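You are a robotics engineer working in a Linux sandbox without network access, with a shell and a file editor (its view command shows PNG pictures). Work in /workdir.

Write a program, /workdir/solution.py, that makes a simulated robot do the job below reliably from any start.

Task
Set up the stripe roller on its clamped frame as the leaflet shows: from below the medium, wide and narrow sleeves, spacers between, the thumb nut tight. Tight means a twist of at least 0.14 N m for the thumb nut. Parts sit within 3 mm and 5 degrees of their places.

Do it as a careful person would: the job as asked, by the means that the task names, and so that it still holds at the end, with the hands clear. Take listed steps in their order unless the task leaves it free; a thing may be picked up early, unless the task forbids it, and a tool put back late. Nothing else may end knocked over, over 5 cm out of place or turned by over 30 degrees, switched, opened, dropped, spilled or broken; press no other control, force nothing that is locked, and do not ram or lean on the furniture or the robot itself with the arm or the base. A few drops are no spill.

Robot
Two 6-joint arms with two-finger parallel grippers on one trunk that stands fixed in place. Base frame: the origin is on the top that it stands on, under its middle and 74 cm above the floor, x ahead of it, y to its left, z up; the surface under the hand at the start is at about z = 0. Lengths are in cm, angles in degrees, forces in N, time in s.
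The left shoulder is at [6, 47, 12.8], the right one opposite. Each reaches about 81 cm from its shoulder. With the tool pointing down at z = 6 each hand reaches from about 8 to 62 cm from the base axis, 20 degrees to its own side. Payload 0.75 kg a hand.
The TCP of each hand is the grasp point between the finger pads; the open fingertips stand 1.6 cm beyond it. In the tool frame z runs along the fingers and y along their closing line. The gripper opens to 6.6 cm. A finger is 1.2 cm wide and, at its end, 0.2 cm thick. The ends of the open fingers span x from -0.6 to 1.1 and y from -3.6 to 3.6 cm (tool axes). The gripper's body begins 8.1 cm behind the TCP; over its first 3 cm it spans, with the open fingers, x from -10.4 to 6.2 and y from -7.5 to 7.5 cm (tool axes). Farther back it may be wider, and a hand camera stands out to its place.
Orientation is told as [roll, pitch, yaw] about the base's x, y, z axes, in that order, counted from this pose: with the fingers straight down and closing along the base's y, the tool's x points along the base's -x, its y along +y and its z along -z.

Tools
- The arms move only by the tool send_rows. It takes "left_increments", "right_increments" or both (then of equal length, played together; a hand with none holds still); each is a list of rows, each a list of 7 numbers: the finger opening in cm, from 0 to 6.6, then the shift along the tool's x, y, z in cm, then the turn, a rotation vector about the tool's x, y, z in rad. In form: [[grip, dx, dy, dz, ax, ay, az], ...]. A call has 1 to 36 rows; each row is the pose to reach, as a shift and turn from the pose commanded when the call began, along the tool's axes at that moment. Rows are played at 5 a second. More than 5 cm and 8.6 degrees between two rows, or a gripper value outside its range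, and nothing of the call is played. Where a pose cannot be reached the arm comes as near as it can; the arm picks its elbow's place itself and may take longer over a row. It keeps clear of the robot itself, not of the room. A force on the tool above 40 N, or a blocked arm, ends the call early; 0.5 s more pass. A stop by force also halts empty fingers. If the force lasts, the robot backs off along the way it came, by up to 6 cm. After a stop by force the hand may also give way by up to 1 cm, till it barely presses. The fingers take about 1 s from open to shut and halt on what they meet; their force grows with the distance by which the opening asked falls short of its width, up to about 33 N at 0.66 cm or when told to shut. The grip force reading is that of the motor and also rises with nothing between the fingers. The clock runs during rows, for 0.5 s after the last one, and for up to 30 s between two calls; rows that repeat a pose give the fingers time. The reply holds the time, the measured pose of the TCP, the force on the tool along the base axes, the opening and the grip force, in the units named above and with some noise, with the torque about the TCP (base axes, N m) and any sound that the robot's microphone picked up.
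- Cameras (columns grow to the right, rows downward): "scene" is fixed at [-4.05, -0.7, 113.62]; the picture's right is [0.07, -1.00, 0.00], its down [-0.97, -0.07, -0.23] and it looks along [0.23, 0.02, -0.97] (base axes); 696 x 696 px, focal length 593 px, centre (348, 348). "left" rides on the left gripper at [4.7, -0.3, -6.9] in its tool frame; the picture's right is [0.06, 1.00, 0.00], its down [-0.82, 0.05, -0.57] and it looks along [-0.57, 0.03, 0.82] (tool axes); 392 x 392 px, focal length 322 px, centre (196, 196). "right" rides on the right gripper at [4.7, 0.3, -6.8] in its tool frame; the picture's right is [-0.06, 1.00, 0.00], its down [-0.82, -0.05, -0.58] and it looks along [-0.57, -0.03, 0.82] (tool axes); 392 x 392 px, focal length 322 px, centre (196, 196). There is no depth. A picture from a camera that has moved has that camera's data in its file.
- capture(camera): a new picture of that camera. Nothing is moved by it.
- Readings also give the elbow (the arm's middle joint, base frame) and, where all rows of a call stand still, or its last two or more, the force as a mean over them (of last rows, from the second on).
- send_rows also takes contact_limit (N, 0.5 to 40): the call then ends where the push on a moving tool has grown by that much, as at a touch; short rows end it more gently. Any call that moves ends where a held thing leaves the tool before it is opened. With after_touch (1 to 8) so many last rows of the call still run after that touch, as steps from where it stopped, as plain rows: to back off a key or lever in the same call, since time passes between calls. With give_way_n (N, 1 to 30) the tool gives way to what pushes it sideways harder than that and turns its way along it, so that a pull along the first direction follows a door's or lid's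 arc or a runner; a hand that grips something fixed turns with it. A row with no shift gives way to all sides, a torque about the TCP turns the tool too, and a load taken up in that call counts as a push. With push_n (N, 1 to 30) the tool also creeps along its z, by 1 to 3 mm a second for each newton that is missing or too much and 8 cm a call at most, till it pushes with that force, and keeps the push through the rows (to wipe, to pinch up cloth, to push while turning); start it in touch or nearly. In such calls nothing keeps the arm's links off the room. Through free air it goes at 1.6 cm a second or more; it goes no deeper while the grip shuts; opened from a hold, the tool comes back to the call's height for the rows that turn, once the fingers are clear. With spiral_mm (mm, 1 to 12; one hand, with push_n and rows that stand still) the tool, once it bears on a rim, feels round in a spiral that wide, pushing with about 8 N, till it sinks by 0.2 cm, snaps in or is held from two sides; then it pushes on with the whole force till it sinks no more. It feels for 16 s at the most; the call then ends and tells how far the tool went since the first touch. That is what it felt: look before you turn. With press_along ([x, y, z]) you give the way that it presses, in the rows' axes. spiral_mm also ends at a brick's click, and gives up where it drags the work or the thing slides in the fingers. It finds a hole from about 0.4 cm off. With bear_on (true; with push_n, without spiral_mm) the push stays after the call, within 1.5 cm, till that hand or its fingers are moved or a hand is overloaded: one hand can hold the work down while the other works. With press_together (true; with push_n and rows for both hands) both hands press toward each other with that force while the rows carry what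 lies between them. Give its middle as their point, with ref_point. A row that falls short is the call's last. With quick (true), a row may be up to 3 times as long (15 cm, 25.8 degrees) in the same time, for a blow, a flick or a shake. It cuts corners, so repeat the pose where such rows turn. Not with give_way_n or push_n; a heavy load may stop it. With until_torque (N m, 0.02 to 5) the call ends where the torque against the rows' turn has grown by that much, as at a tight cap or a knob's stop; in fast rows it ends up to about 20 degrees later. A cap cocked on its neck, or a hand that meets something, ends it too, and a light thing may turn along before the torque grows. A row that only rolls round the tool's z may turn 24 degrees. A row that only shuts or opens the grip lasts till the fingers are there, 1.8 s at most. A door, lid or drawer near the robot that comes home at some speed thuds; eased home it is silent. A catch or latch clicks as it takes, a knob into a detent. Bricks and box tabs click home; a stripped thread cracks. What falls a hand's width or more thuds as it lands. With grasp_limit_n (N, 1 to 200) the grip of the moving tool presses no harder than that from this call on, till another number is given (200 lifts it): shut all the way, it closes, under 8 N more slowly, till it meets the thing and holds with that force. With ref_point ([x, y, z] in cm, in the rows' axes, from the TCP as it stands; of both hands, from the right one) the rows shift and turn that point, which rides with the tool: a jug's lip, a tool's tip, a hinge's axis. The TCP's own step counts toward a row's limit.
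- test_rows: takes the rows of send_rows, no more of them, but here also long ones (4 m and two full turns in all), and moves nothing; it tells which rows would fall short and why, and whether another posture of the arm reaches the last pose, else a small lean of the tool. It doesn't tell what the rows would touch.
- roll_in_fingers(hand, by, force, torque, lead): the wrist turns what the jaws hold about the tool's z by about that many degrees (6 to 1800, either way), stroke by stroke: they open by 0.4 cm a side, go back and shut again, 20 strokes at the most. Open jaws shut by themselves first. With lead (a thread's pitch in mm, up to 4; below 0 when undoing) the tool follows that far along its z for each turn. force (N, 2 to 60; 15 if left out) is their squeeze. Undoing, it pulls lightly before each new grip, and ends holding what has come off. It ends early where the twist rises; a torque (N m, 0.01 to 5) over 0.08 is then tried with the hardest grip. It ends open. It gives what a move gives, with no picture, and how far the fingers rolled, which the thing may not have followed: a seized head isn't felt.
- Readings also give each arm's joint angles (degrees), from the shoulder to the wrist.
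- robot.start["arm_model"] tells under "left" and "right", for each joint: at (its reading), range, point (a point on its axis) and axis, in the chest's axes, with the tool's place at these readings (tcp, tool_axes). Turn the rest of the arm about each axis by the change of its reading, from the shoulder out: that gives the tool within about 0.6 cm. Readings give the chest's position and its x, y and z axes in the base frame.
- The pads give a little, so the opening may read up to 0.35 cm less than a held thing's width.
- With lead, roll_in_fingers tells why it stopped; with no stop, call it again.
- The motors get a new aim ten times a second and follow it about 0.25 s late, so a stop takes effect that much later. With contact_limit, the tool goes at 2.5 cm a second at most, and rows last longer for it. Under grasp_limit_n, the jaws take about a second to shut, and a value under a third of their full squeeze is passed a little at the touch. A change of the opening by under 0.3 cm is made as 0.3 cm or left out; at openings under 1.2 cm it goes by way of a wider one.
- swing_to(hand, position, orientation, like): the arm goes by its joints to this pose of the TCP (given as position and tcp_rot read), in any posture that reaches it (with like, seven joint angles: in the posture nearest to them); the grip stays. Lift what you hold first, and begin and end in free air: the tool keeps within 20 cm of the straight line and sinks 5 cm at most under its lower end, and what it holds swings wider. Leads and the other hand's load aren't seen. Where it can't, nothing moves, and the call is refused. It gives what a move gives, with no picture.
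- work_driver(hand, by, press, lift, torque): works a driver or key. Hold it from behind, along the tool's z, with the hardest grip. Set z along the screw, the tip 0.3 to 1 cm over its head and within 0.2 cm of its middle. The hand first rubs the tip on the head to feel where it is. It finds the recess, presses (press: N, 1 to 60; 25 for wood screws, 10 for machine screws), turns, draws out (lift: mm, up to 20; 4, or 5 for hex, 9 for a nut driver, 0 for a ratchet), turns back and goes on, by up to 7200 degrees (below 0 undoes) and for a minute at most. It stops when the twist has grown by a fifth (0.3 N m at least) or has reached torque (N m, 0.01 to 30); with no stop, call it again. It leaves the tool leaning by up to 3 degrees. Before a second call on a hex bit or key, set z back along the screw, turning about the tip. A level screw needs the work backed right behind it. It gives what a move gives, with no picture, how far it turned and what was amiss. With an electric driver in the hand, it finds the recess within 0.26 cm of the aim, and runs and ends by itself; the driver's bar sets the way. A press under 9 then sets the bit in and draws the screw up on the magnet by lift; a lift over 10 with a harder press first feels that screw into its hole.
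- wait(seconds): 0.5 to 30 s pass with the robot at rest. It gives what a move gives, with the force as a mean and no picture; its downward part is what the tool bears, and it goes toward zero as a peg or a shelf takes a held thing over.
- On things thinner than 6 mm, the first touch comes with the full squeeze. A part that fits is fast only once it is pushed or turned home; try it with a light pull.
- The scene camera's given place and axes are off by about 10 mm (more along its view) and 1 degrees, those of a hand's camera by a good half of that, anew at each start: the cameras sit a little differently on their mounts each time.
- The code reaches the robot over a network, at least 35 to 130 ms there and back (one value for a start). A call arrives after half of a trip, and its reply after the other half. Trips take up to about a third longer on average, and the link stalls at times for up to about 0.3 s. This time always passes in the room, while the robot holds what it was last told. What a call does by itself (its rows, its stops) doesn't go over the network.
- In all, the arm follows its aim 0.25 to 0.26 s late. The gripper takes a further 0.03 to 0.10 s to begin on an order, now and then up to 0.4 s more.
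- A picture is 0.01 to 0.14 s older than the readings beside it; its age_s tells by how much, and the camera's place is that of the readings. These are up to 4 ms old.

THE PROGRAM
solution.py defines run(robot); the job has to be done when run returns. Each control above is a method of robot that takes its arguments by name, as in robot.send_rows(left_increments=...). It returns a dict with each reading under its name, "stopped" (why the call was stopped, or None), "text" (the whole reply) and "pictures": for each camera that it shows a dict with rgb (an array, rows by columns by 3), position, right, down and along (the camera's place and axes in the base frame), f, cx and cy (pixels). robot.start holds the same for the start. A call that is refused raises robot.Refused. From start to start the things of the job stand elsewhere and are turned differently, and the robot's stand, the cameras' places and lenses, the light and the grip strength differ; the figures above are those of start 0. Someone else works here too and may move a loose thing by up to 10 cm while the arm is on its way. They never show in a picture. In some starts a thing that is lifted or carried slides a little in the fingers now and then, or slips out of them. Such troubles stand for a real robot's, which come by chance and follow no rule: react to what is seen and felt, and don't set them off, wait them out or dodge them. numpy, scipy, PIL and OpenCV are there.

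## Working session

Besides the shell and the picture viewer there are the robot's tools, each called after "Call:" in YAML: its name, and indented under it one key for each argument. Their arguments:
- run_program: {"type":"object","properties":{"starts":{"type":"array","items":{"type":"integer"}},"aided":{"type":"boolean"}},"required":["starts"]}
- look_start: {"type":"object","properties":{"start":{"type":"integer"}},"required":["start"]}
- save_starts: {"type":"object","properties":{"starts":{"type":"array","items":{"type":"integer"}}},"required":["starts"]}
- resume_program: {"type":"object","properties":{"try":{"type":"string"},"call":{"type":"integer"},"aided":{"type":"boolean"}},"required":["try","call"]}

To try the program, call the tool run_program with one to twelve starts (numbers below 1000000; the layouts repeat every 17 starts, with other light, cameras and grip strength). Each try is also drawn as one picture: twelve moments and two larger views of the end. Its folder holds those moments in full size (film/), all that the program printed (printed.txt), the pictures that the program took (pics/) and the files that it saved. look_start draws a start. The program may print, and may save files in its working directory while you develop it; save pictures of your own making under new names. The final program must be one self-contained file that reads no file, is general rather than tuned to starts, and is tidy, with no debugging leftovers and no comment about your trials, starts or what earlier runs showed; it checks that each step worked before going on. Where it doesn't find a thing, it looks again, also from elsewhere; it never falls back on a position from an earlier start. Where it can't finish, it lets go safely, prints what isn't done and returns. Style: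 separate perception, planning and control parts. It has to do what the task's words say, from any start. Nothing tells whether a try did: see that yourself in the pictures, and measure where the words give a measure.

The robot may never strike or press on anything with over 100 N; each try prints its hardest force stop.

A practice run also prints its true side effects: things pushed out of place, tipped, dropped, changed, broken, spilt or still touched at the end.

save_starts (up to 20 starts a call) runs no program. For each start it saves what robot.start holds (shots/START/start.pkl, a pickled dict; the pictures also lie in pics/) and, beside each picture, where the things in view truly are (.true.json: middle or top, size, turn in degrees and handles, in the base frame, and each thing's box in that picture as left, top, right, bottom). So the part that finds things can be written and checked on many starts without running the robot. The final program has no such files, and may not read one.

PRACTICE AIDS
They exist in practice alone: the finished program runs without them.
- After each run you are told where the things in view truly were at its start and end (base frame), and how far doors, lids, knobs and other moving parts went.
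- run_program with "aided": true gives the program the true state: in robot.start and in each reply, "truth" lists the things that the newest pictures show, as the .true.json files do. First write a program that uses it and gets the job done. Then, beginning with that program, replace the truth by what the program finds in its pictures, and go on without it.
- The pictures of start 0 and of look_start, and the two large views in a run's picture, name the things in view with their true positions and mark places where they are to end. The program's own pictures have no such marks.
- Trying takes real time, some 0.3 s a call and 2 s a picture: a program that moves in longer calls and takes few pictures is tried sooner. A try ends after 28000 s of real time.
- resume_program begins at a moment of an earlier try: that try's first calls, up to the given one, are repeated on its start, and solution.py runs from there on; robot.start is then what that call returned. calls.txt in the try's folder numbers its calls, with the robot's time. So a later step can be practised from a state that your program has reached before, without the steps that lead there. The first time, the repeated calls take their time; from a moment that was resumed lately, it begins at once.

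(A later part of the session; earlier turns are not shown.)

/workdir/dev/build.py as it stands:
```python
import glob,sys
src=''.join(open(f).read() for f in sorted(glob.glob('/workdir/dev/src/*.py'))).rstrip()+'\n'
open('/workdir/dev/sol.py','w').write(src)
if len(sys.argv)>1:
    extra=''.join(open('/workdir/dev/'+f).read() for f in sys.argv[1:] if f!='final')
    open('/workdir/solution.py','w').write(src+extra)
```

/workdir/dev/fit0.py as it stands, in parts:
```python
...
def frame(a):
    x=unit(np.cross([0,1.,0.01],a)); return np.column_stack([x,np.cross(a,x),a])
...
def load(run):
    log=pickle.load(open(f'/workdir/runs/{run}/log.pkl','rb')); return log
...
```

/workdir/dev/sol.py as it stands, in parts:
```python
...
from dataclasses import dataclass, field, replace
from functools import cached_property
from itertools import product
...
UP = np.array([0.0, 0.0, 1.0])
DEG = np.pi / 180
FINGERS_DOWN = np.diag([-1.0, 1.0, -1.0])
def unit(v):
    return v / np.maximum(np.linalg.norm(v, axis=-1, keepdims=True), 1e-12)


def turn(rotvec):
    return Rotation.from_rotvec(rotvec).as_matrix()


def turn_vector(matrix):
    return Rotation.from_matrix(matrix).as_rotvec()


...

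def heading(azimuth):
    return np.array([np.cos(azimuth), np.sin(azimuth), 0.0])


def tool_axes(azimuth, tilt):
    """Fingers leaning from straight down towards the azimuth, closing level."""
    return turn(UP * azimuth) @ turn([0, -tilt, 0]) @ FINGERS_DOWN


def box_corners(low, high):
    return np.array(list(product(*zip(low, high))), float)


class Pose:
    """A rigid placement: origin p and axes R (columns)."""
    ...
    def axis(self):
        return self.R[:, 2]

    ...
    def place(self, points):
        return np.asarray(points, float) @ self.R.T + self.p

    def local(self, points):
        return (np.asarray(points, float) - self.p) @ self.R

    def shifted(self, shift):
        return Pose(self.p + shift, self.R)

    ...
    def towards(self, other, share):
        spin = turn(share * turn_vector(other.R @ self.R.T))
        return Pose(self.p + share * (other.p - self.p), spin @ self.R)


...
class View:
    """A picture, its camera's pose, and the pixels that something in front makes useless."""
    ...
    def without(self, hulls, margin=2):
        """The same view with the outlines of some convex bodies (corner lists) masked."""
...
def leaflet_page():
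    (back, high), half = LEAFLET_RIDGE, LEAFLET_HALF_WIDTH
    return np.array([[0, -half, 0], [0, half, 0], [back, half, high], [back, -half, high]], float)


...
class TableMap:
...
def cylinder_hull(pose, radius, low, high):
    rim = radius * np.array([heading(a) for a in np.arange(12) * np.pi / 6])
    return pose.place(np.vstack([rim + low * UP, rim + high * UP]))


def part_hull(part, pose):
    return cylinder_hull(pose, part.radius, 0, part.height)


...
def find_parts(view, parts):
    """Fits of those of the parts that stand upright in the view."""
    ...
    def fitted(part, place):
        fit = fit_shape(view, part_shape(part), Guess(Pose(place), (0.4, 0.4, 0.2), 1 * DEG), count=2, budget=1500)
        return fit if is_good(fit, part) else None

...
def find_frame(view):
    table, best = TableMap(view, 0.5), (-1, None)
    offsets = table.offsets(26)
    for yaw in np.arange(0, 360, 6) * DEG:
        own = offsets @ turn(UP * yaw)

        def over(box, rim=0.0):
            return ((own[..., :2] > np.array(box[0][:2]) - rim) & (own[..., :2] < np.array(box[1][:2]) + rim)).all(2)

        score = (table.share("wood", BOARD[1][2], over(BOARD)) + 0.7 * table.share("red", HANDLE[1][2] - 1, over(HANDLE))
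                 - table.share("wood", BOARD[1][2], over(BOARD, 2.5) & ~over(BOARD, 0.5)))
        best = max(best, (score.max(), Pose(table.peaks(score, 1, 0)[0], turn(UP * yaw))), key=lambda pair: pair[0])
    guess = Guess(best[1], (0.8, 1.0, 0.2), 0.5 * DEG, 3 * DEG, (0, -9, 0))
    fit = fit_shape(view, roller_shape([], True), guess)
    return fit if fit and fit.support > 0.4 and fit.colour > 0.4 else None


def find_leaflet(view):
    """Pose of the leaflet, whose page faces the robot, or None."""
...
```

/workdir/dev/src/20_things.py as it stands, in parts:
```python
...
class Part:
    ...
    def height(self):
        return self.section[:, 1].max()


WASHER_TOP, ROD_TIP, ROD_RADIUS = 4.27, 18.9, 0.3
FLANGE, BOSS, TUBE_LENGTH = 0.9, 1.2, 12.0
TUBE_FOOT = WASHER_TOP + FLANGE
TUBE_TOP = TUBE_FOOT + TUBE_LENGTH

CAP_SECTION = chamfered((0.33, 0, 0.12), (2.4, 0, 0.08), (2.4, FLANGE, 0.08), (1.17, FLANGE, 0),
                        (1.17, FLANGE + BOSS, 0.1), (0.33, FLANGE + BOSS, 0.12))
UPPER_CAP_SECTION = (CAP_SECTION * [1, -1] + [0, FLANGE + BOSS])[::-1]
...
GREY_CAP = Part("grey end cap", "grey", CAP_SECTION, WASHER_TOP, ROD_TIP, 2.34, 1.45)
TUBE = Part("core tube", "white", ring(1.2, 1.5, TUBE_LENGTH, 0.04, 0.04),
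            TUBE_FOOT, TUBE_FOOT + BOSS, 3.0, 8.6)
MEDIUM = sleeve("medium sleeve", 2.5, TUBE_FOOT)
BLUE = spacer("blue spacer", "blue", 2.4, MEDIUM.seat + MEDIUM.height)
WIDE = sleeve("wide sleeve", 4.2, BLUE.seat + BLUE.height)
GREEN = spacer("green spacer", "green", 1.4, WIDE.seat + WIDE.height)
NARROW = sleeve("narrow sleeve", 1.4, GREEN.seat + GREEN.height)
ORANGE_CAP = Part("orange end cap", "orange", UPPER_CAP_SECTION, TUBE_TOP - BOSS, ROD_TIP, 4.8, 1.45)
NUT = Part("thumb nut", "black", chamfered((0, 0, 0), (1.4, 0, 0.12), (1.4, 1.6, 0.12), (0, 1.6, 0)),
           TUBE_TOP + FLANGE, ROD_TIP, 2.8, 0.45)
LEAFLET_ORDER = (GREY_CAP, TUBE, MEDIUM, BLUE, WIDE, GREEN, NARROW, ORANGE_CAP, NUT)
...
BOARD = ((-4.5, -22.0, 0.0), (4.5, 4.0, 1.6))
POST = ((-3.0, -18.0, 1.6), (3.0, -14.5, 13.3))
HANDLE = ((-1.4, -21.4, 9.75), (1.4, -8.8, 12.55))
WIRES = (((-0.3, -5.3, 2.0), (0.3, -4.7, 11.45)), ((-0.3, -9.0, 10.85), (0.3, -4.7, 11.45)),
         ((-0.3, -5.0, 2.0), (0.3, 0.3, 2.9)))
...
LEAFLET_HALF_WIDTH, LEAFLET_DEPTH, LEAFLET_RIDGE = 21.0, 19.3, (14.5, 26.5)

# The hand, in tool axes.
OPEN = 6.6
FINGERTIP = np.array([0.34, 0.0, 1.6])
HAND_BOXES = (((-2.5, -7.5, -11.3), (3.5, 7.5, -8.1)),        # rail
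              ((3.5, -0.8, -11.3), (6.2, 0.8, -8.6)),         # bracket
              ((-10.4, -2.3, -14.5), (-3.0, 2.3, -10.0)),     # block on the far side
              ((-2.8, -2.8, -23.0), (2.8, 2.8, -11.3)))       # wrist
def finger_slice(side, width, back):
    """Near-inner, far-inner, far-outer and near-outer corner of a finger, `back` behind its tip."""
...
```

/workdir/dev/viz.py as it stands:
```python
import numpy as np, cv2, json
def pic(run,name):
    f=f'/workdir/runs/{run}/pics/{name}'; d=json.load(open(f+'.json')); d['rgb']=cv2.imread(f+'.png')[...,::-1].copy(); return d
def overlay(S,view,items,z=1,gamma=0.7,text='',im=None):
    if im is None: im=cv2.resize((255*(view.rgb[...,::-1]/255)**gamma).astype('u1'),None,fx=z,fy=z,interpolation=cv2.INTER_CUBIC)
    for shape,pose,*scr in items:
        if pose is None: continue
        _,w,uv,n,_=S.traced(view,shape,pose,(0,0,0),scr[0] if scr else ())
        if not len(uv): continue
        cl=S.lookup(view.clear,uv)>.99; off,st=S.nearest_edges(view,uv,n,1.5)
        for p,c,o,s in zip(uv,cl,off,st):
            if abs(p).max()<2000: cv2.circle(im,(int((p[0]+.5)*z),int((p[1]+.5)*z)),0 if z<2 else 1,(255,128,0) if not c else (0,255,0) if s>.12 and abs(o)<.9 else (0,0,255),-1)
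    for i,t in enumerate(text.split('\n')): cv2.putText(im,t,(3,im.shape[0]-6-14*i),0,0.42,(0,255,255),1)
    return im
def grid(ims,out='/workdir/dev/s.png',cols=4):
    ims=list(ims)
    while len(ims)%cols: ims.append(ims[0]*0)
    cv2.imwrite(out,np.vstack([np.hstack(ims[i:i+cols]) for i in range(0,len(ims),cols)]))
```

```bash
cd /workdir/dev; cat > src/50_planning.py <<'E'
# ======================================================================== planning: arm and room

class Trouble(Exception):
    """A step did not work out; the job may try it again."""


class Linkage:
    """One arm's links. Its angles are swing, lift, elbow bend, forearm roll, wrist pitch and spin."""

    def __init__(self, model, chest):
        points = np.array([*model["point"], model["tcp"]]) + chest
        self.shoulder = points[1]
        self.upper, self.fore, self.hand = np.linalg.norm(np.diff(points[[1, 3, 5, 7]], axis=0), axis=1)
        self.inward = -np.sign(self.shoulder[1])

    def bearing(self, point):
        return np.arctan2(point[1] - self.shoulder[1], point[0] - self.shoulder[0])

    def wrist(self, tool):
        """Swing, level distance and rise from the shoulder to the wrist."""
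        x, y, rise = tool.p - self.hand * tool.axis - self.shoulder
        return np.array([np.arctan2(y, x), np.hypot(x, y), rise])

    def with_wrist(self, swing, away, rise, axes):
        return Pose(self.shoulder + away * heading(swing) + rise * UP + self.hand * axes[:, 2], axes)

    def angles(self, tool):
        swing, away, rise = self.wrist(tool)
        a, b = self.upper, self.fore
        bend = np.arccos(np.clip((away ** 2 + rise ** 2 - a * a - b * b) / (2 * a * b), -1, 1))
        lift = np.arctan2(rise, away) + np.arctan2(b * np.sin(bend), a + b * np.cos(bend))
        w = (about_z(swing) @ about_y(np.pi / 2 - lift + bend)).T @ tool.R
        return np.array([swing, lift, bend, np.arctan2(w[1, 2], w[0, 2]),
                         np.arccos(np.clip(w[2, 2], -1, 1)), np.arctan2(w[2, 1], -w[2, 0])])

    def chain(self, angles):
        """Each joint's axis and a point on it, and the tool's pose."""
        swing, lift, bend, roll, pitch, spin = angles
        upper = about_z(swing) @ about_y(np.pi / 2 - lift)
        fore = upper @ about_y(bend) @ about_z(roll)
        tool = fore @ about_y(pitch) @ about_z(spin)
        elbow = self.shoulder + self.upper * upper[:, 2]
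        wrist = elbow + self.fore * fore[:, 2]
        return (np.array([UP, -upper[:, 1], upper[:, 1], fore[:, 2], fore[:, 1], tool[:, 2]]),
                np.array([self.shoulder, self.shoulder, elbow, wrist, wrist, wrist]),
                Pose(wrist + self.hand * tool[:, 2], tool))

    def pose(self, angles):
        return self.chain(angles)[2]

    def ease(self, tool):
        """How far a pose is from the arm's limits, in about cm; below zero it is out of reach."""
        swing, away, rise = self.wrist(tool)
        _, lift, _, roll, pitch, spin = self.angles(tool) / DEG
        swing *= self.inward / DEG
        degrees = min(swing + 50, 140 - swing, lift - 11, 130 - lift, 150 - abs(roll),
                      pitch - 18, 121 - pitch, 150 - abs(spin))
        return min(self.upper + self.fore - 0.15 - np.hypot(away, rise), away - 12, degrees / 4)


def lattice(corners, step):
    """Points over a parallelogram, its sides included."""
    a, b = corners[1] - corners[0], corners[3] - corners[0]
    u, v = (np.linspace(0, 1, int(np.linalg.norm(side) / step) + 2) for side in (a, b))
    return (corners[0] + u[:, None, None] * a + v[:, None] * b).reshape(-1, 3)


def balls(points, radius=0.0):
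    return np.column_stack([points, np.full(len(points), radius)])


def box_balls(pose, box, step):
    corners = box_corners(*box)
    faces = ([1, 3, 7, 5], [0, 1, 3, 2], [4, 5, 7, 6], [0, 1, 5, 4], [2, 3, 7, 6], [0, 2, 6, 4])
    return balls(pose.place(np.unique(np.vstack([lattice(corners[f], step) for f in faces]).round(2), axis=0)))


def cylinder_balls(pose, radius, low, high):
    return balls(np.vstack([cylinder_hull(pose, radius, h, h)[:12]
                            for h in np.linspace(low, high, int(high - low) + 2)]))


def rod_balls(start, end, radius):
    return balls(np.linspace(start, end, int(2 * np.linalg.norm(end - start) / max(radius, 1)) + 2), radius)


def arm_balls(linkage, tool, width):
    _, (shoulder, _, elbow, wrist, *_), _ = linkage.chain(linkage.angles(tool))
    return np.vstack([box_balls(tool, box, 2.5) for box in (*HAND_BOXES, *finger_boxes(width))]
                     + [rod_balls(shoulder, elbow, 6), rod_balls(elbow, wrist, LINK_RADIUS)])


@lru_cache(maxsize=None)
def finger_boxes(width):
    cuts = (0, 0.8, 1.8, 3, 4.5, 6.5, 9.7)
    pieces = [np.vstack([finger_slice(side, width, back) for back in backs])
              for side in (-1, 1) for backs in zip(cuts, cuts[1:])]
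    return np.array([[np.maximum(piece.min(0), -3.0 - 9 * UP - [0, 9, 0]), piece.max(0)] for piece in pieces])


def gap_to_boxes(points, radii, boxes):
    if not len(points):
        return np.inf
    out = np.maximum(boxes[:, 0] - points[:, None], points[:, None] - boxes[:, 1])
    return (np.linalg.norm(np.maximum(out, 0), axis=2) + np.minimum(out.max(2), 0) - radii[:, None]).min()


@dataclass
class Room:
    """What is known to stand on the table."""
    frame: Pose = None
    leaflet: Pose = None
    loose: dict = field(default_factory=dict)     # part: pose
    fitted: list = field(default_factory=list)

    def shift(self, by):
        self.frame, self.leaflet = (pose and pose.shifted(by) for pose in (self.frame, self.leaflet))
        self.loose = {part: pose.shifted(by) for part, pose in self.loose.items()}

    def hulls(self):
        """Corners of the things that hide or mimic loose parts in a picture."""
        hulls = [self.leaflet.place(leaflet_page())] if self.leaflet else []
        if self.frame:
            hulls += [self.frame.place(box_corners(*box)) for box in (BOARD, POST, HANDLE)]
            hulls += [part_hull(part, self.frame.shifted(part.seat * UP)) for part in self.fitted]
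        return hulls

    def obstacles(self):
        """Balls (x, y, z, radius) over the surfaces of all things, by thing."""
        things = {part: cylinder_balls(pose, part.radius, 0, part.height) for part, pose in self.loose.items()}
        things["trunk"] = np.vstack([rod_balls(0 * UP, 70 * UP, 3.0), cylinder_balls(Pose(), *TRUNK_FOOT)])
        if self.leaflet:
            page = leaflet_page()
            back = page + [[LEAFLET_DEPTH, 0, 0], [LEAFLET_DEPTH, 0, 0], [0, 0, 0], [0, 0, 0]]
            things["leaflet"] = balls(self.leaflet.place(np.vstack([lattice(page, 2), lattice(back, 3)])), 1.0)
        if self.frame:
            things["frame"] = np.vstack([box_balls(self.frame, box, 1.2) for box in (BOARD, POST, HANDLE, *WIRES)])
            things["roller"] = np.vstack(
                [rod_balls(self.frame.place(2 * UP), self.frame.place((ROD_TIP - ROD_RADIUS) * UP), ROD_RADIUS)]
                + [cylinder_balls(self.frame, part.radius, part.seat, part.seat + part.height) for part in self.fitted])
        return things


class Space:
    """How much room one arm has. The fingers and what they hold may touch the thing named `beside`."""

    def __init__(self, linkage, obstacles, width=OPEN, load=None, beside=None):
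        foot = Pose(linkage.shoulder * [1, 1, 0])
        obstacles = dict(obstacles, foot=np.vstack([cylinder_balls(foot, *size) for size in ARM_FOOT]))
        self.linkage = linkage
        self.balls = np.vstack(list(obstacles.values()))
        self.is_beside = np.concatenate([np.full(len(b), name == beside) for name, b in obstacles.items()])
        self.is_foot = np.concatenate([np.full(len(b), name == "foot") for name, b in obstacles.items()])
        self.fingers = finger_boxes(round(width, 1))
        self.load = load
        self.body = np.array(HAND_BOXES)
        self.corners = np.vstack([box_corners(*box) for box in HAND_BOXES])

    def gap(self, tool):
        """Least gap to anything; that of the hand's body counts less, as its place is less sure."""
        points, radii = tool.local(self.balls[:, :3]), self.balls[:, 3]
        near = np.linalg.norm(points + 9 * UP, axis=1) < 19 + radii
        apart = near & ~self.is_beside
        corners = tool.place(self.corners)
        gaps = [gap_to_boxes(points[near], radii[near], self.body) - 0.4,
                gap_to_boxes(points[apart], radii[apart], self.fingers),
                corners[:, 2].min() - 0.4, (WALLS - np.abs(corners[:, :2])).min()]
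        if self.load:
            part, grip = self.load
            box = np.array([[[-part.radius, -part.radius, 0], [part.radius, part.radius, part.height]]])
            gaps.append(gap_to_boxes(grip.local(points[apart]), radii[apart], box))
        _, (_, _, elbow, wrist, *_), _ = self.linkage.chain(self.linkage.angles(tool))
        rest, along = self.balls[~self.is_foot, :3] - elbow, unit(wrist - elbow)
        rest -= np.clip(rest @ along, 0, self.linkage.fore)[:, None] * along
        gaps.append((np.linalg.norm(rest, axis=1) - radii[~self.is_foot]).min() - LINK_RADIUS)
        return min(gaps)

    def merit(self, tools):
        """How good some poses are, by their room and reach; None if one will not do."""
        ease = min(self.linkage.ease(tool) for tool in tools)
        gap = min(self.gap(tool) for tool in tools) if ease > 0 else -1
        if gap < 0:
            return None
        return -1.5 * max(0, 1.5 - gap) ** 2 - 0.1 * max(0, 3 - gap) - 0.08 * max(0, 3 - ease) ** 2


# ======================================================================== planning: ways and poses

def steps_between(a, b, length, angle):
    return max(1, int(np.ceil(max(np.linalg.norm(b.p - a.p) / length,
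                                  np.linalg.norm(turn_vector(b.R @ a.R.T)) / angle))))


def line(a, b, length=2.0):
    count = steps_between(a, b, length, 5 * DEG)
    return [a.towards(b, (k + 1) / count) for k in range(count)]


def arc(linkage, a, b):
    """Poses from a to b that swing round the shoulder."""
    start, end = linkage.wrist(a), linkage.wrist(b)
    first, last = Pose(start, about_z(-start[0]) @ a.R), Pose(end, about_z(-end[0]) @ b.R)

    def at(share):
        own = first.towards(last, share)
        return linkage.with_wrist(*own.p, about_z(own.p[0]) @ own.R)

    count = sum(steps_between(at(s), at(s + 0.25), 2.8, 6 * DEG) for s in np.arange(4) / 4)
    return [at((k + 1) / count) for k in range(count)]


def route(space, start, goal):
    """The best way from start to goal: straight, or up, round the shoulder and down."""
    linkage = space.linkage

    def raised(tool, level, pull):
        swing, away, rise = linkage.wrist(tool)
        higher = rise + max(0, level - tool.p[2])
        most = np.sqrt(max((linkage.upper + linkage.fore - 1.5) ** 2 - higher ** 2, 0))
        away = min(away, most) if higher > rise else away
        return [linkage.with_wrist(swing, r, higher, tool.R) for r in (away, max(away - pull, min(away, 20)))]

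    def ways():
        yield line(start, goal)
        for pull, level in product((0, 10, 22), (0, 18, 24, 30, 36)):
            (a, b), (d, c) = raised(start, level, pull), raised(goal, level, pull)
            yield line(start, a) + line(a, b) + arc(linkage, b, c) + line(c, d) + line(d, goal)

    ends = min(space.gap(start), space.gap(goal))
    least_ease = min(0, linkage.ease(start), linkage.ease(goal)) - 0.1
    best, lowest = None, np.inf
    for way in ways():
        cost = 0.15 * len(way)
        for tool in way:
            if cost >= lowest:
                break
            gap = space.gap(tool)
            blocked = gap < min(ends, 0.3) - 0.3 or linkage.ease(tool) < least_ease
            cost += np.inf if blocked else max(0, 3 - gap) ** 2 + 20 * max(0, 1 - gap) ** 2
        if cost < lowest:
            best, lowest = way, cost
    if best is None:
        raise Trouble("there is no free way for the arm")
    return best


def parked(linkage):
    return linkage.with_wrist(0, 22, 36, tool_axes(0, 20 * DEG))


def grasp(part, place, azimuth, tilt):
    """The tool's pose that pinches an upright part. The nut is taken on the wrist's axis."""
    axes = tool_axes(azimuth, tilt)
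    tip = FINGERTIP * UP if part is NUT and tilt < 10 * DEG else FINGERTIP
    return Pose(place + part.grip_height * UP - axes @ tip, axes)


def backed(tool, distance):
    return tool.shifted(-distance * tool.axis)


def aimed(mount, point, azimuth, tilt, distance):
    """The tool's pose that has its camera look at a point from a distance."""
    axes = tool_axes(azimuth, tilt)
    return Pose(point - axes @ mount.place(distance * UP), axes)


def best_of(options):
    """The (merit, choice) with the highest merit, or None."""
    return max((option for option in options if option[0] is not None), key=lambda option: option[0], default=None)


def plus(merit, bonus):
    return None if merit is None else merit + bonus


TURNS = np.arange(-120, 121, 10) * DEG
STANDOFF = 10.0


def plan_pick(linkage, obstacles, part, place, tilt):
    """Merit and azimuth of the best way to take an upright part from the table, or to put it there."""
    space = Space(linkage, obstacles, part.opening, beside=part)

    def option(aside):
        tool = grasp(part, place, linkage.bearing(place) + aside, tilt)
        tools = [backed(tool, d) for d in (0, 2, 5, STANDOFF)] + [tool.shifted(h * UP) for h in (3, 8)]
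        return plus(space.merit(tools), -0.35 * aside ** 2), linkage.bearing(place) + aside

    return best_of(map(option, TURNS))


def lowest_release(space, frame, seat, tool_at):
    """The lowest height over the seat, down to which the hand can follow a part along the rod."""
    heights = np.arange(seat, ROD_TIP, 0.5)
    blocked = [h for h in heights if space.linkage.ease(tool_at(h)) < 0
               or min(space.gap(backed(tool_at(h), d)) for d in (0, 3)) < 0.5]
    return max(blocked) + 0.5 if blocked else seat


def plan_fitting(linkage, obstacles, part, frame, tilt):
    """Merit and azimuth of the best way to put a part on the rod."""
    space = Space(linkage, obstacles, part.release, beside="roller")

    def option(aside):
        azimuth = linkage.bearing(frame.p) + aside

        def tool_at(height):
            return grasp(part, frame.place(height * UP), azimuth, tilt)

        top = ROD_TIP + (0.3 if part is NUT else 1.5)
        merit = space.merit([tool_at(top), tool_at(max(part.entry, ROD_TIP - 2))])
        if merit is None:
            return None, azimuth
        lowest = lowest_release(space, frame, part.seat, tool_at)
        if lowest > max(part.seat, part.entry - 4):
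            return None, azimuth
        return merit - 0.35 * aside ** 2 - 0.2 * (lowest - part.seat), azimuth

    return best_of(map(option, TURNS[6:-6]))


def plan_watch(linkage, mount, obstacles, point, other_azimuth):
    """A pose from which a hand's camera sees a point from the side, across the other hand's view."""
    space = Space(linkage, obstacles)

    def option(aside, tilt, distance):
        azimuth = linkage.bearing(point) + aside
        tool = aimed(mount, point, azimuth, tilt, distance)
        across = abs(np.sin(azimuth - other_azimuth))
        return plus(space.merit([tool]), 1.5 * across - 0.35 * aside ** 2 - 0.08 * distance
                    - 3 * (tilt - 42 * DEG) ** 2), tool

    return best_of(option(*o) for o in product(TURNS[7:-7], np.array([25, 35, 42, 50]) * DEG, (18, 21, 25)))


E
python3 - <<'E'
p='/workdir/dev/src/10_geometry.py'; s=open(p).read()
s=s.replace("from functools import cached_property","from functools import cached_property, lru_cache")
s=s.replace('''def heading(azimuth):''','''def about_y(angle):
    return np.array([[np.cos(angle), 0, np.sin(angle)], [0, 1, 0], [-np.sin(angle), 0, np.cos(angle)]])


def about_z(angle):
    return np.array([[np.cos(angle), -np.sin(angle), 0], [np.sin(angle), np.cos(angle), 0], [0, 0, 1]])


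def heading(azimuth):''')
s=s.replace("turn(UP * azimuth) @ turn([0, -tilt, 0]) @ FINGERS_DOWN","about_z(azimuth) @ about_y(-tilt) @ FINGERS_DOWN")
open(p,'w').write(s)
p='/workdir/dev/src/40_survey.py'; s=open(p).read()
s=s.replace("turn(UP * yaw)","about_z(yaw)")
open(p,'w').write(s)
p='/workdir/dev/src/20_things.py'; s=open(p).read()
s=s.replace('''        return self.section[:, 1].max()
''','''        return self.section[:, 1].max()

    @property
    def opening(self):
        return min(OPEN, self.grip_width + 2.2)

    @property
    def release(self):
        return min(OPEN, self.grip_width + 1.2)
''')
s=s.replace('''# The hand, in tool axes.''','''# The robot: cylinders are (radius, low, high); the hand keeps within WALLS in x and y.
TRUNK_FOOT, ARM_FOOT, LINK_RADIUS = (5.2, 0, 3), ((10.8, 0, 2), (7.0, 2, 17)), 4.0
WALLS = np.array([62.0, 62.0])

# The hand, in tool axes.''')
s=s.replace("((3.5, -0.8, -11.3), (6.2, 0.8, -8.6)),         # bracket","((3.5, -1.2, -11.3), (6.2, 1.2, -7.5)),         # camera")
open(p,'w').write(s)
E
cat > t4.py <<'E'
import sol as S, time, sys, pickle
from sol import *
from viz import *
np.set_printoptions(precision=1,suppress=True,linewidth=200)
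key={'grey':GREY_CAP,'core':TUBE,'medium':MEDIUM,'blue spacer':BLUE,'wide':WIDE,'green':GREEN,'narrow':NARROW,'orange':ORANGE_CAP,'thumb':NUT}
def room_of(i):
    s=pickle.load(open(f'../shots/{i}/start.pkl','rb')); v=View(s['pictures']['scene'])
    T=json.load(open(f'../shots/{i}/pics/000_scene.true.json'))['things']
    tr={p:np.array(t['centre'])*[1,1,0] for t in T for k,p in key.items() if t['name'].startswith(k)}
    r=Room(); r.leaflet=find_leaflet(v); r.frame=find_frame(v).pose; P=find_parts(v.without(r.hulls()),[BLUE,ORANGE_CAP,TUBE])
    r.shift(np.median([tr[p]-P[p].pose.p for p in P],0)*[1,1,0]); r.frame=Pose(r.frame.p*[1,1,0]); r.loose={p:Pose(c) for p,c in tr.items()}
    return s,r
if __name__=='__main__':
  for i in map(int,sys.argv[1:]):
    s,r=room_of(i); L={h:Linkage(s['arm_model'][h],np.array(s['chest position'])) for h in('left','right')}
    print('start',i,r.frame.p)
    for part in LEAFLET_ORDER:
        if part in r.loose:
            t=time.time(); ob=r.obstacles(); out=[]
            for h,l in L.items():
                for tilt in (0,20,27,34,41):
                    a=plan_pick(l,ob,part,r.loose[part].p,tilt*DEG)
                    b=a and plan_fitting(l,{k:v for k,v in ob.items() if k is not part},part,r.frame,tilt*DEG)
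                    if a and b: out.append((round(a[0]+b[0],1),h[0],tilt,round(a[0],1),round((a[1]-l.bearing(r.loose[part].p))/DEG),round(b[0],1),round((b[1]-l.bearing(r.frame.p))/DEG)))
            print('  ',part.name[:6],r.loose[part].p[:2],'%.1fs'%(time.time()-t),[tuple(x if isinstance(x,str) else float(x) for x in o) for o in sorted(out,reverse=True)[:2]])
            del r.loose[part]
        r.fitted.append(part)
E
python3 build.py; python3 t4.py 0 7 9 11
```

```text
start 0 [30.6 -2.1 -0. ]
   grey e [40.5 -6. ] 5.1s [(-0.8, 'r', 41.0, -0.5, 60.0, -0.4, -60.0), (-1.0, 'r', 34.0, -0.5, 60.0, -0.5, -60.0)]
   core t [ 14.9 -20.5] 2.1s [(-0.0, 'r', 27.0, -0.0, -20.0, -0.0, 0.0), (-0.0, 'r', 20.0, -0.0, 0.0, -0.0, 0.0)]
   medium [21.6 13.5] 4.3s [(-0.1, 'l', 41.0, -0.1, 30.0, -0.0, -10.0), (-0.3, 'l', 34.0, -0.2, 40.0, -0.1, 0.0)]
   blue s [ 22.4 -22.5] 3.0s [(-0.3, 'r', 27.0, -0.3, -30.0, -0.0, 0.0), (-0.4, 'r', 34.0, -0.3, -30.0, -0.1, 0.0)]
   wide s [33.5 20.6] 1.3s [(-0.0, 'l', 20.0, -0.0, -10.0, -0.0, 0.0), (-0.1, 'l', 41.0, -0.1, 30.0, -0.0, 0.0)]
   green  [ 19.4 -30. ] 1.1s [(-0.2, 'r', 20.0, -0.2, 40.0, -0.0, 0.0), (-0.3, 'r', 27.0, -0.3, -50.0, -0.0, 0.0)]
   narrow [30.  32.1] 0.7s [(-0.1, 'l', 41.0, -0.1, 30.0, -0.0, 0.0), (-0.1, 'l', 20.0, -0.1, 30.0, -0.0, 0.0)]
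   orange [ 39.2 -27.5] 1.1s [(-0.3, 'r', 41.0, -0.3, 30.0, -0.0, 0.0), (-0.3, 'r', 34.0, -0.3, 40.0, -0.0, 0.0)]
   thumb  [35.5 10.9] 1.3s [(-0.0, 'l', 20.0, -0.0, 0.0, -0.0, 0.0), (-0.1, 'l', 41.0, -0.1, 30.0, -0.0, 0.0)]
start 7 [35.4 -6.5  0. ]
   grey e [ 11.8 -14.8] 3.7s [(-0.1, 'l', 41.0, -0.1, -20.0, -0.0, 0.0), (-0.1, 'l', 34.0, -0.0, -20.0, -0.1, 0.0)]
   core t [ 10.9 -31.6] 1.4s [(-0.8, 'r', 41.0, -0.8, 80.0, -0.0, 0.0), (-0.9, 'r', 34.0, -0.9, 80.0, -0.0, 0.0)]
   medium [26.9 18.8] 2.3s [(-0.1, 'l', 41.0, -0.1, 30.0, -0.0, 0.0), (-0.3, 'l', 34.0, -0.2, -40.0, -0.1, 0.0)]
   blue s [ 21.1 -28.7] 2.3s [(-0.2, 'r', 27.0, -0.2, 40.0, -0.0, 10.0), (-0.3, 'r', 34.0, -0.3, -50.0, -0.0, 10.0)]
   wide s [31.1  8. ] 2.2s [(-0.0, 'r', 27.0, -0.0, -20.0, -0.0, 0.0), (-0.0, 'r', 20.0, -0.0, -20.0, -0.0, 0.0)]
   green  [ 22.1 -45.9] 0.8s [(-0.1, 'r', 0.0, -0.0, 0.0, -0.1, 0.0), (-1.3, 'r', 27.0, -1.3, -90.0, -0.0, 0.0)]
   narrow [27.6 32.4] 0.5s [(-0.2, 'l', 41.0, -0.2, 40.0, -0.0, 0.0), (-0.2, 'l', 34.0, -0.2, -40.0, -0.0, 0.0)]
   orange [ 47.7 -13. ] 1.3s [(-0.3, 'r', 20.0, -0.3, 0.0, -0.0, 0.0), (-0.3, 'r', 0.0, -0.1, 0.0, -0.2, 0.0)]
   thumb  [39.1  5.2] 1.3s [(-0.0, 'l', 27.0, -0.0, 0.0, -0.0, 0.0), (-0.1, 'l', 41.0, -0.1, -30.0, -0.0, 0.0)]
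start 9 [35.5 -2.1 -0. ]
   grey e [24.  12.7] 4.0s [(-0.2, 'l', 41.0, -0.2, -30.0, -0.0, -10.0), (-0.3, 'l', 34.0, -0.2, -30.0, -0.1, 0.0)]
   core t [ 19.1 -14.2] 2.0s [(-0.0, 'r', 34.0, -0.0, -20.0, -0.0, 0.0), (-0.0, 'r', 27.0, -0.0, 0.0, -0.0, 0.0)]
   medium [24.1 22.4] 2.4s [(-0.2, 'l', 41.0, -0.2, -30.0, -0.0, 0.0), (-0.3, 'l', 34.0, -0.2, -40.0, -0.1, 0.0)]
   blue s [ 24.3 -27.6] 2.1s [(-0.2, 'r', 34.0, -0.2, 30.0, -0.0, 10.0), (-0.2, 'r', 27.0, -0.2, -30.0, -0.0, 10.0)]
   wide s [40.6 17.2] 1.2s [(-0.1, 'l', 41.0, -0.1, 30.0, -0.0, 0.0), (-0.1, 'l', 34.0, -0.1, -30.0, -0.0, 0.0)]
   green  [ 36.4 -39.7] 0.9s [(-0.1, 'r', 41.0, -0.1, -30.0, -0.0, 0.0), (-0.1, 'r', 20.0, -0.1, -30.0, -0.0, 0.0)]
   narrow [20.4 31.5] 0.6s [(-0.2, 'l', 20.0, -0.2, -40.0, -0.0, 0.0), (-0.4, 'l', 34.0, -0.4, -60.0, -0.0, 0.0)]
   orange [ 12.9 -24.7] 0.7s [(-0.1, 'r', 20.0, -0.1, -30.0, -0.0, 0.0), (-0.2, 'r', 27.0, -0.2, -40.0, -0.0, 0.0)]
   thumb  [39.1  5. ] 1.4s [(-0.2, 'l', 41.0, -0.2, -30.0, -0.0, 0.0), (-0.2, 'l', 34.0, -0.2, -30.0, -0.0, 0.0)]
start 11 [25.6 -2.1 -0. ]
   grey e [  4.8 -10.8] 4.7s [(-0.6, 'r', 27.0, -0.1, -30.0, -0.5, 0.0), (-0.6, 'l', 41.0, -0.5, -60.0, -0.0, -20.0)]
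   core t [ 36.9 -18.2] 1.8s [(-0.1, 'r', 20.0, -0.1, -10.0, -0.0, 0.0), (-0.2, 'r', 41.0, -0.2, 40.0, -0.0, 0.0)]
   medium [15.  14.5] 4.6s [(-0.1, 'l', 41.0, -0.1, 30.0, -0.0, -20.0), (-0.3, 'l', 34.0, -0.2, 40.0, -0.1, 0.0)]
   blue s [ 13.5 -11.7] 4.3s [(-0.1, 'l', 27.0, -0.1, -10.0, -0.0, 0.0), (-0.2, 'r', 34.0, -0.2, -40.0, -0.0, 0.0)]
   wide s [28.5 20.8] 1.7s [(-0.0, 'l', 20.0, -0.0, -20.0, -0.0, 0.0), (-0.1, 'l', 41.0, -0.1, 30.0, -0.0, 0.0)]
   green  [ 25.7 -36.4] 1.1s [(-0.0, 'r', 0.0, -0.0, 10.0, -0.0, 0.0), (-0.1, 'r', 20.0, -0.1, 30.0, -0.0, 0.0)]
   narrow [29.3 33.4] 0.7s [(-0.1, 'l', 20.0, -0.1, -30.0, -0.0, 0.0), (-0.2, 'l', 41.0, -0.2, 40.0, -0.0, 0.0)]
   orange [ 27.7 -26.6] 1.0s [(-0.3, 'r', 41.0, -0.3, 40.0, -0.0, 0.0), (-0.3, 'r', 34.0, -0.3, 40.0, -0.0, 0.0)]
   thumb  [28.9  8.3] 1.6s [(-0.0, 'l', 20.0, -0.0, 10.0, -0.0, 0.0), (-0.1, 'l', 41.0, -0.1, 30.0, -0.0, 0.0)]
```

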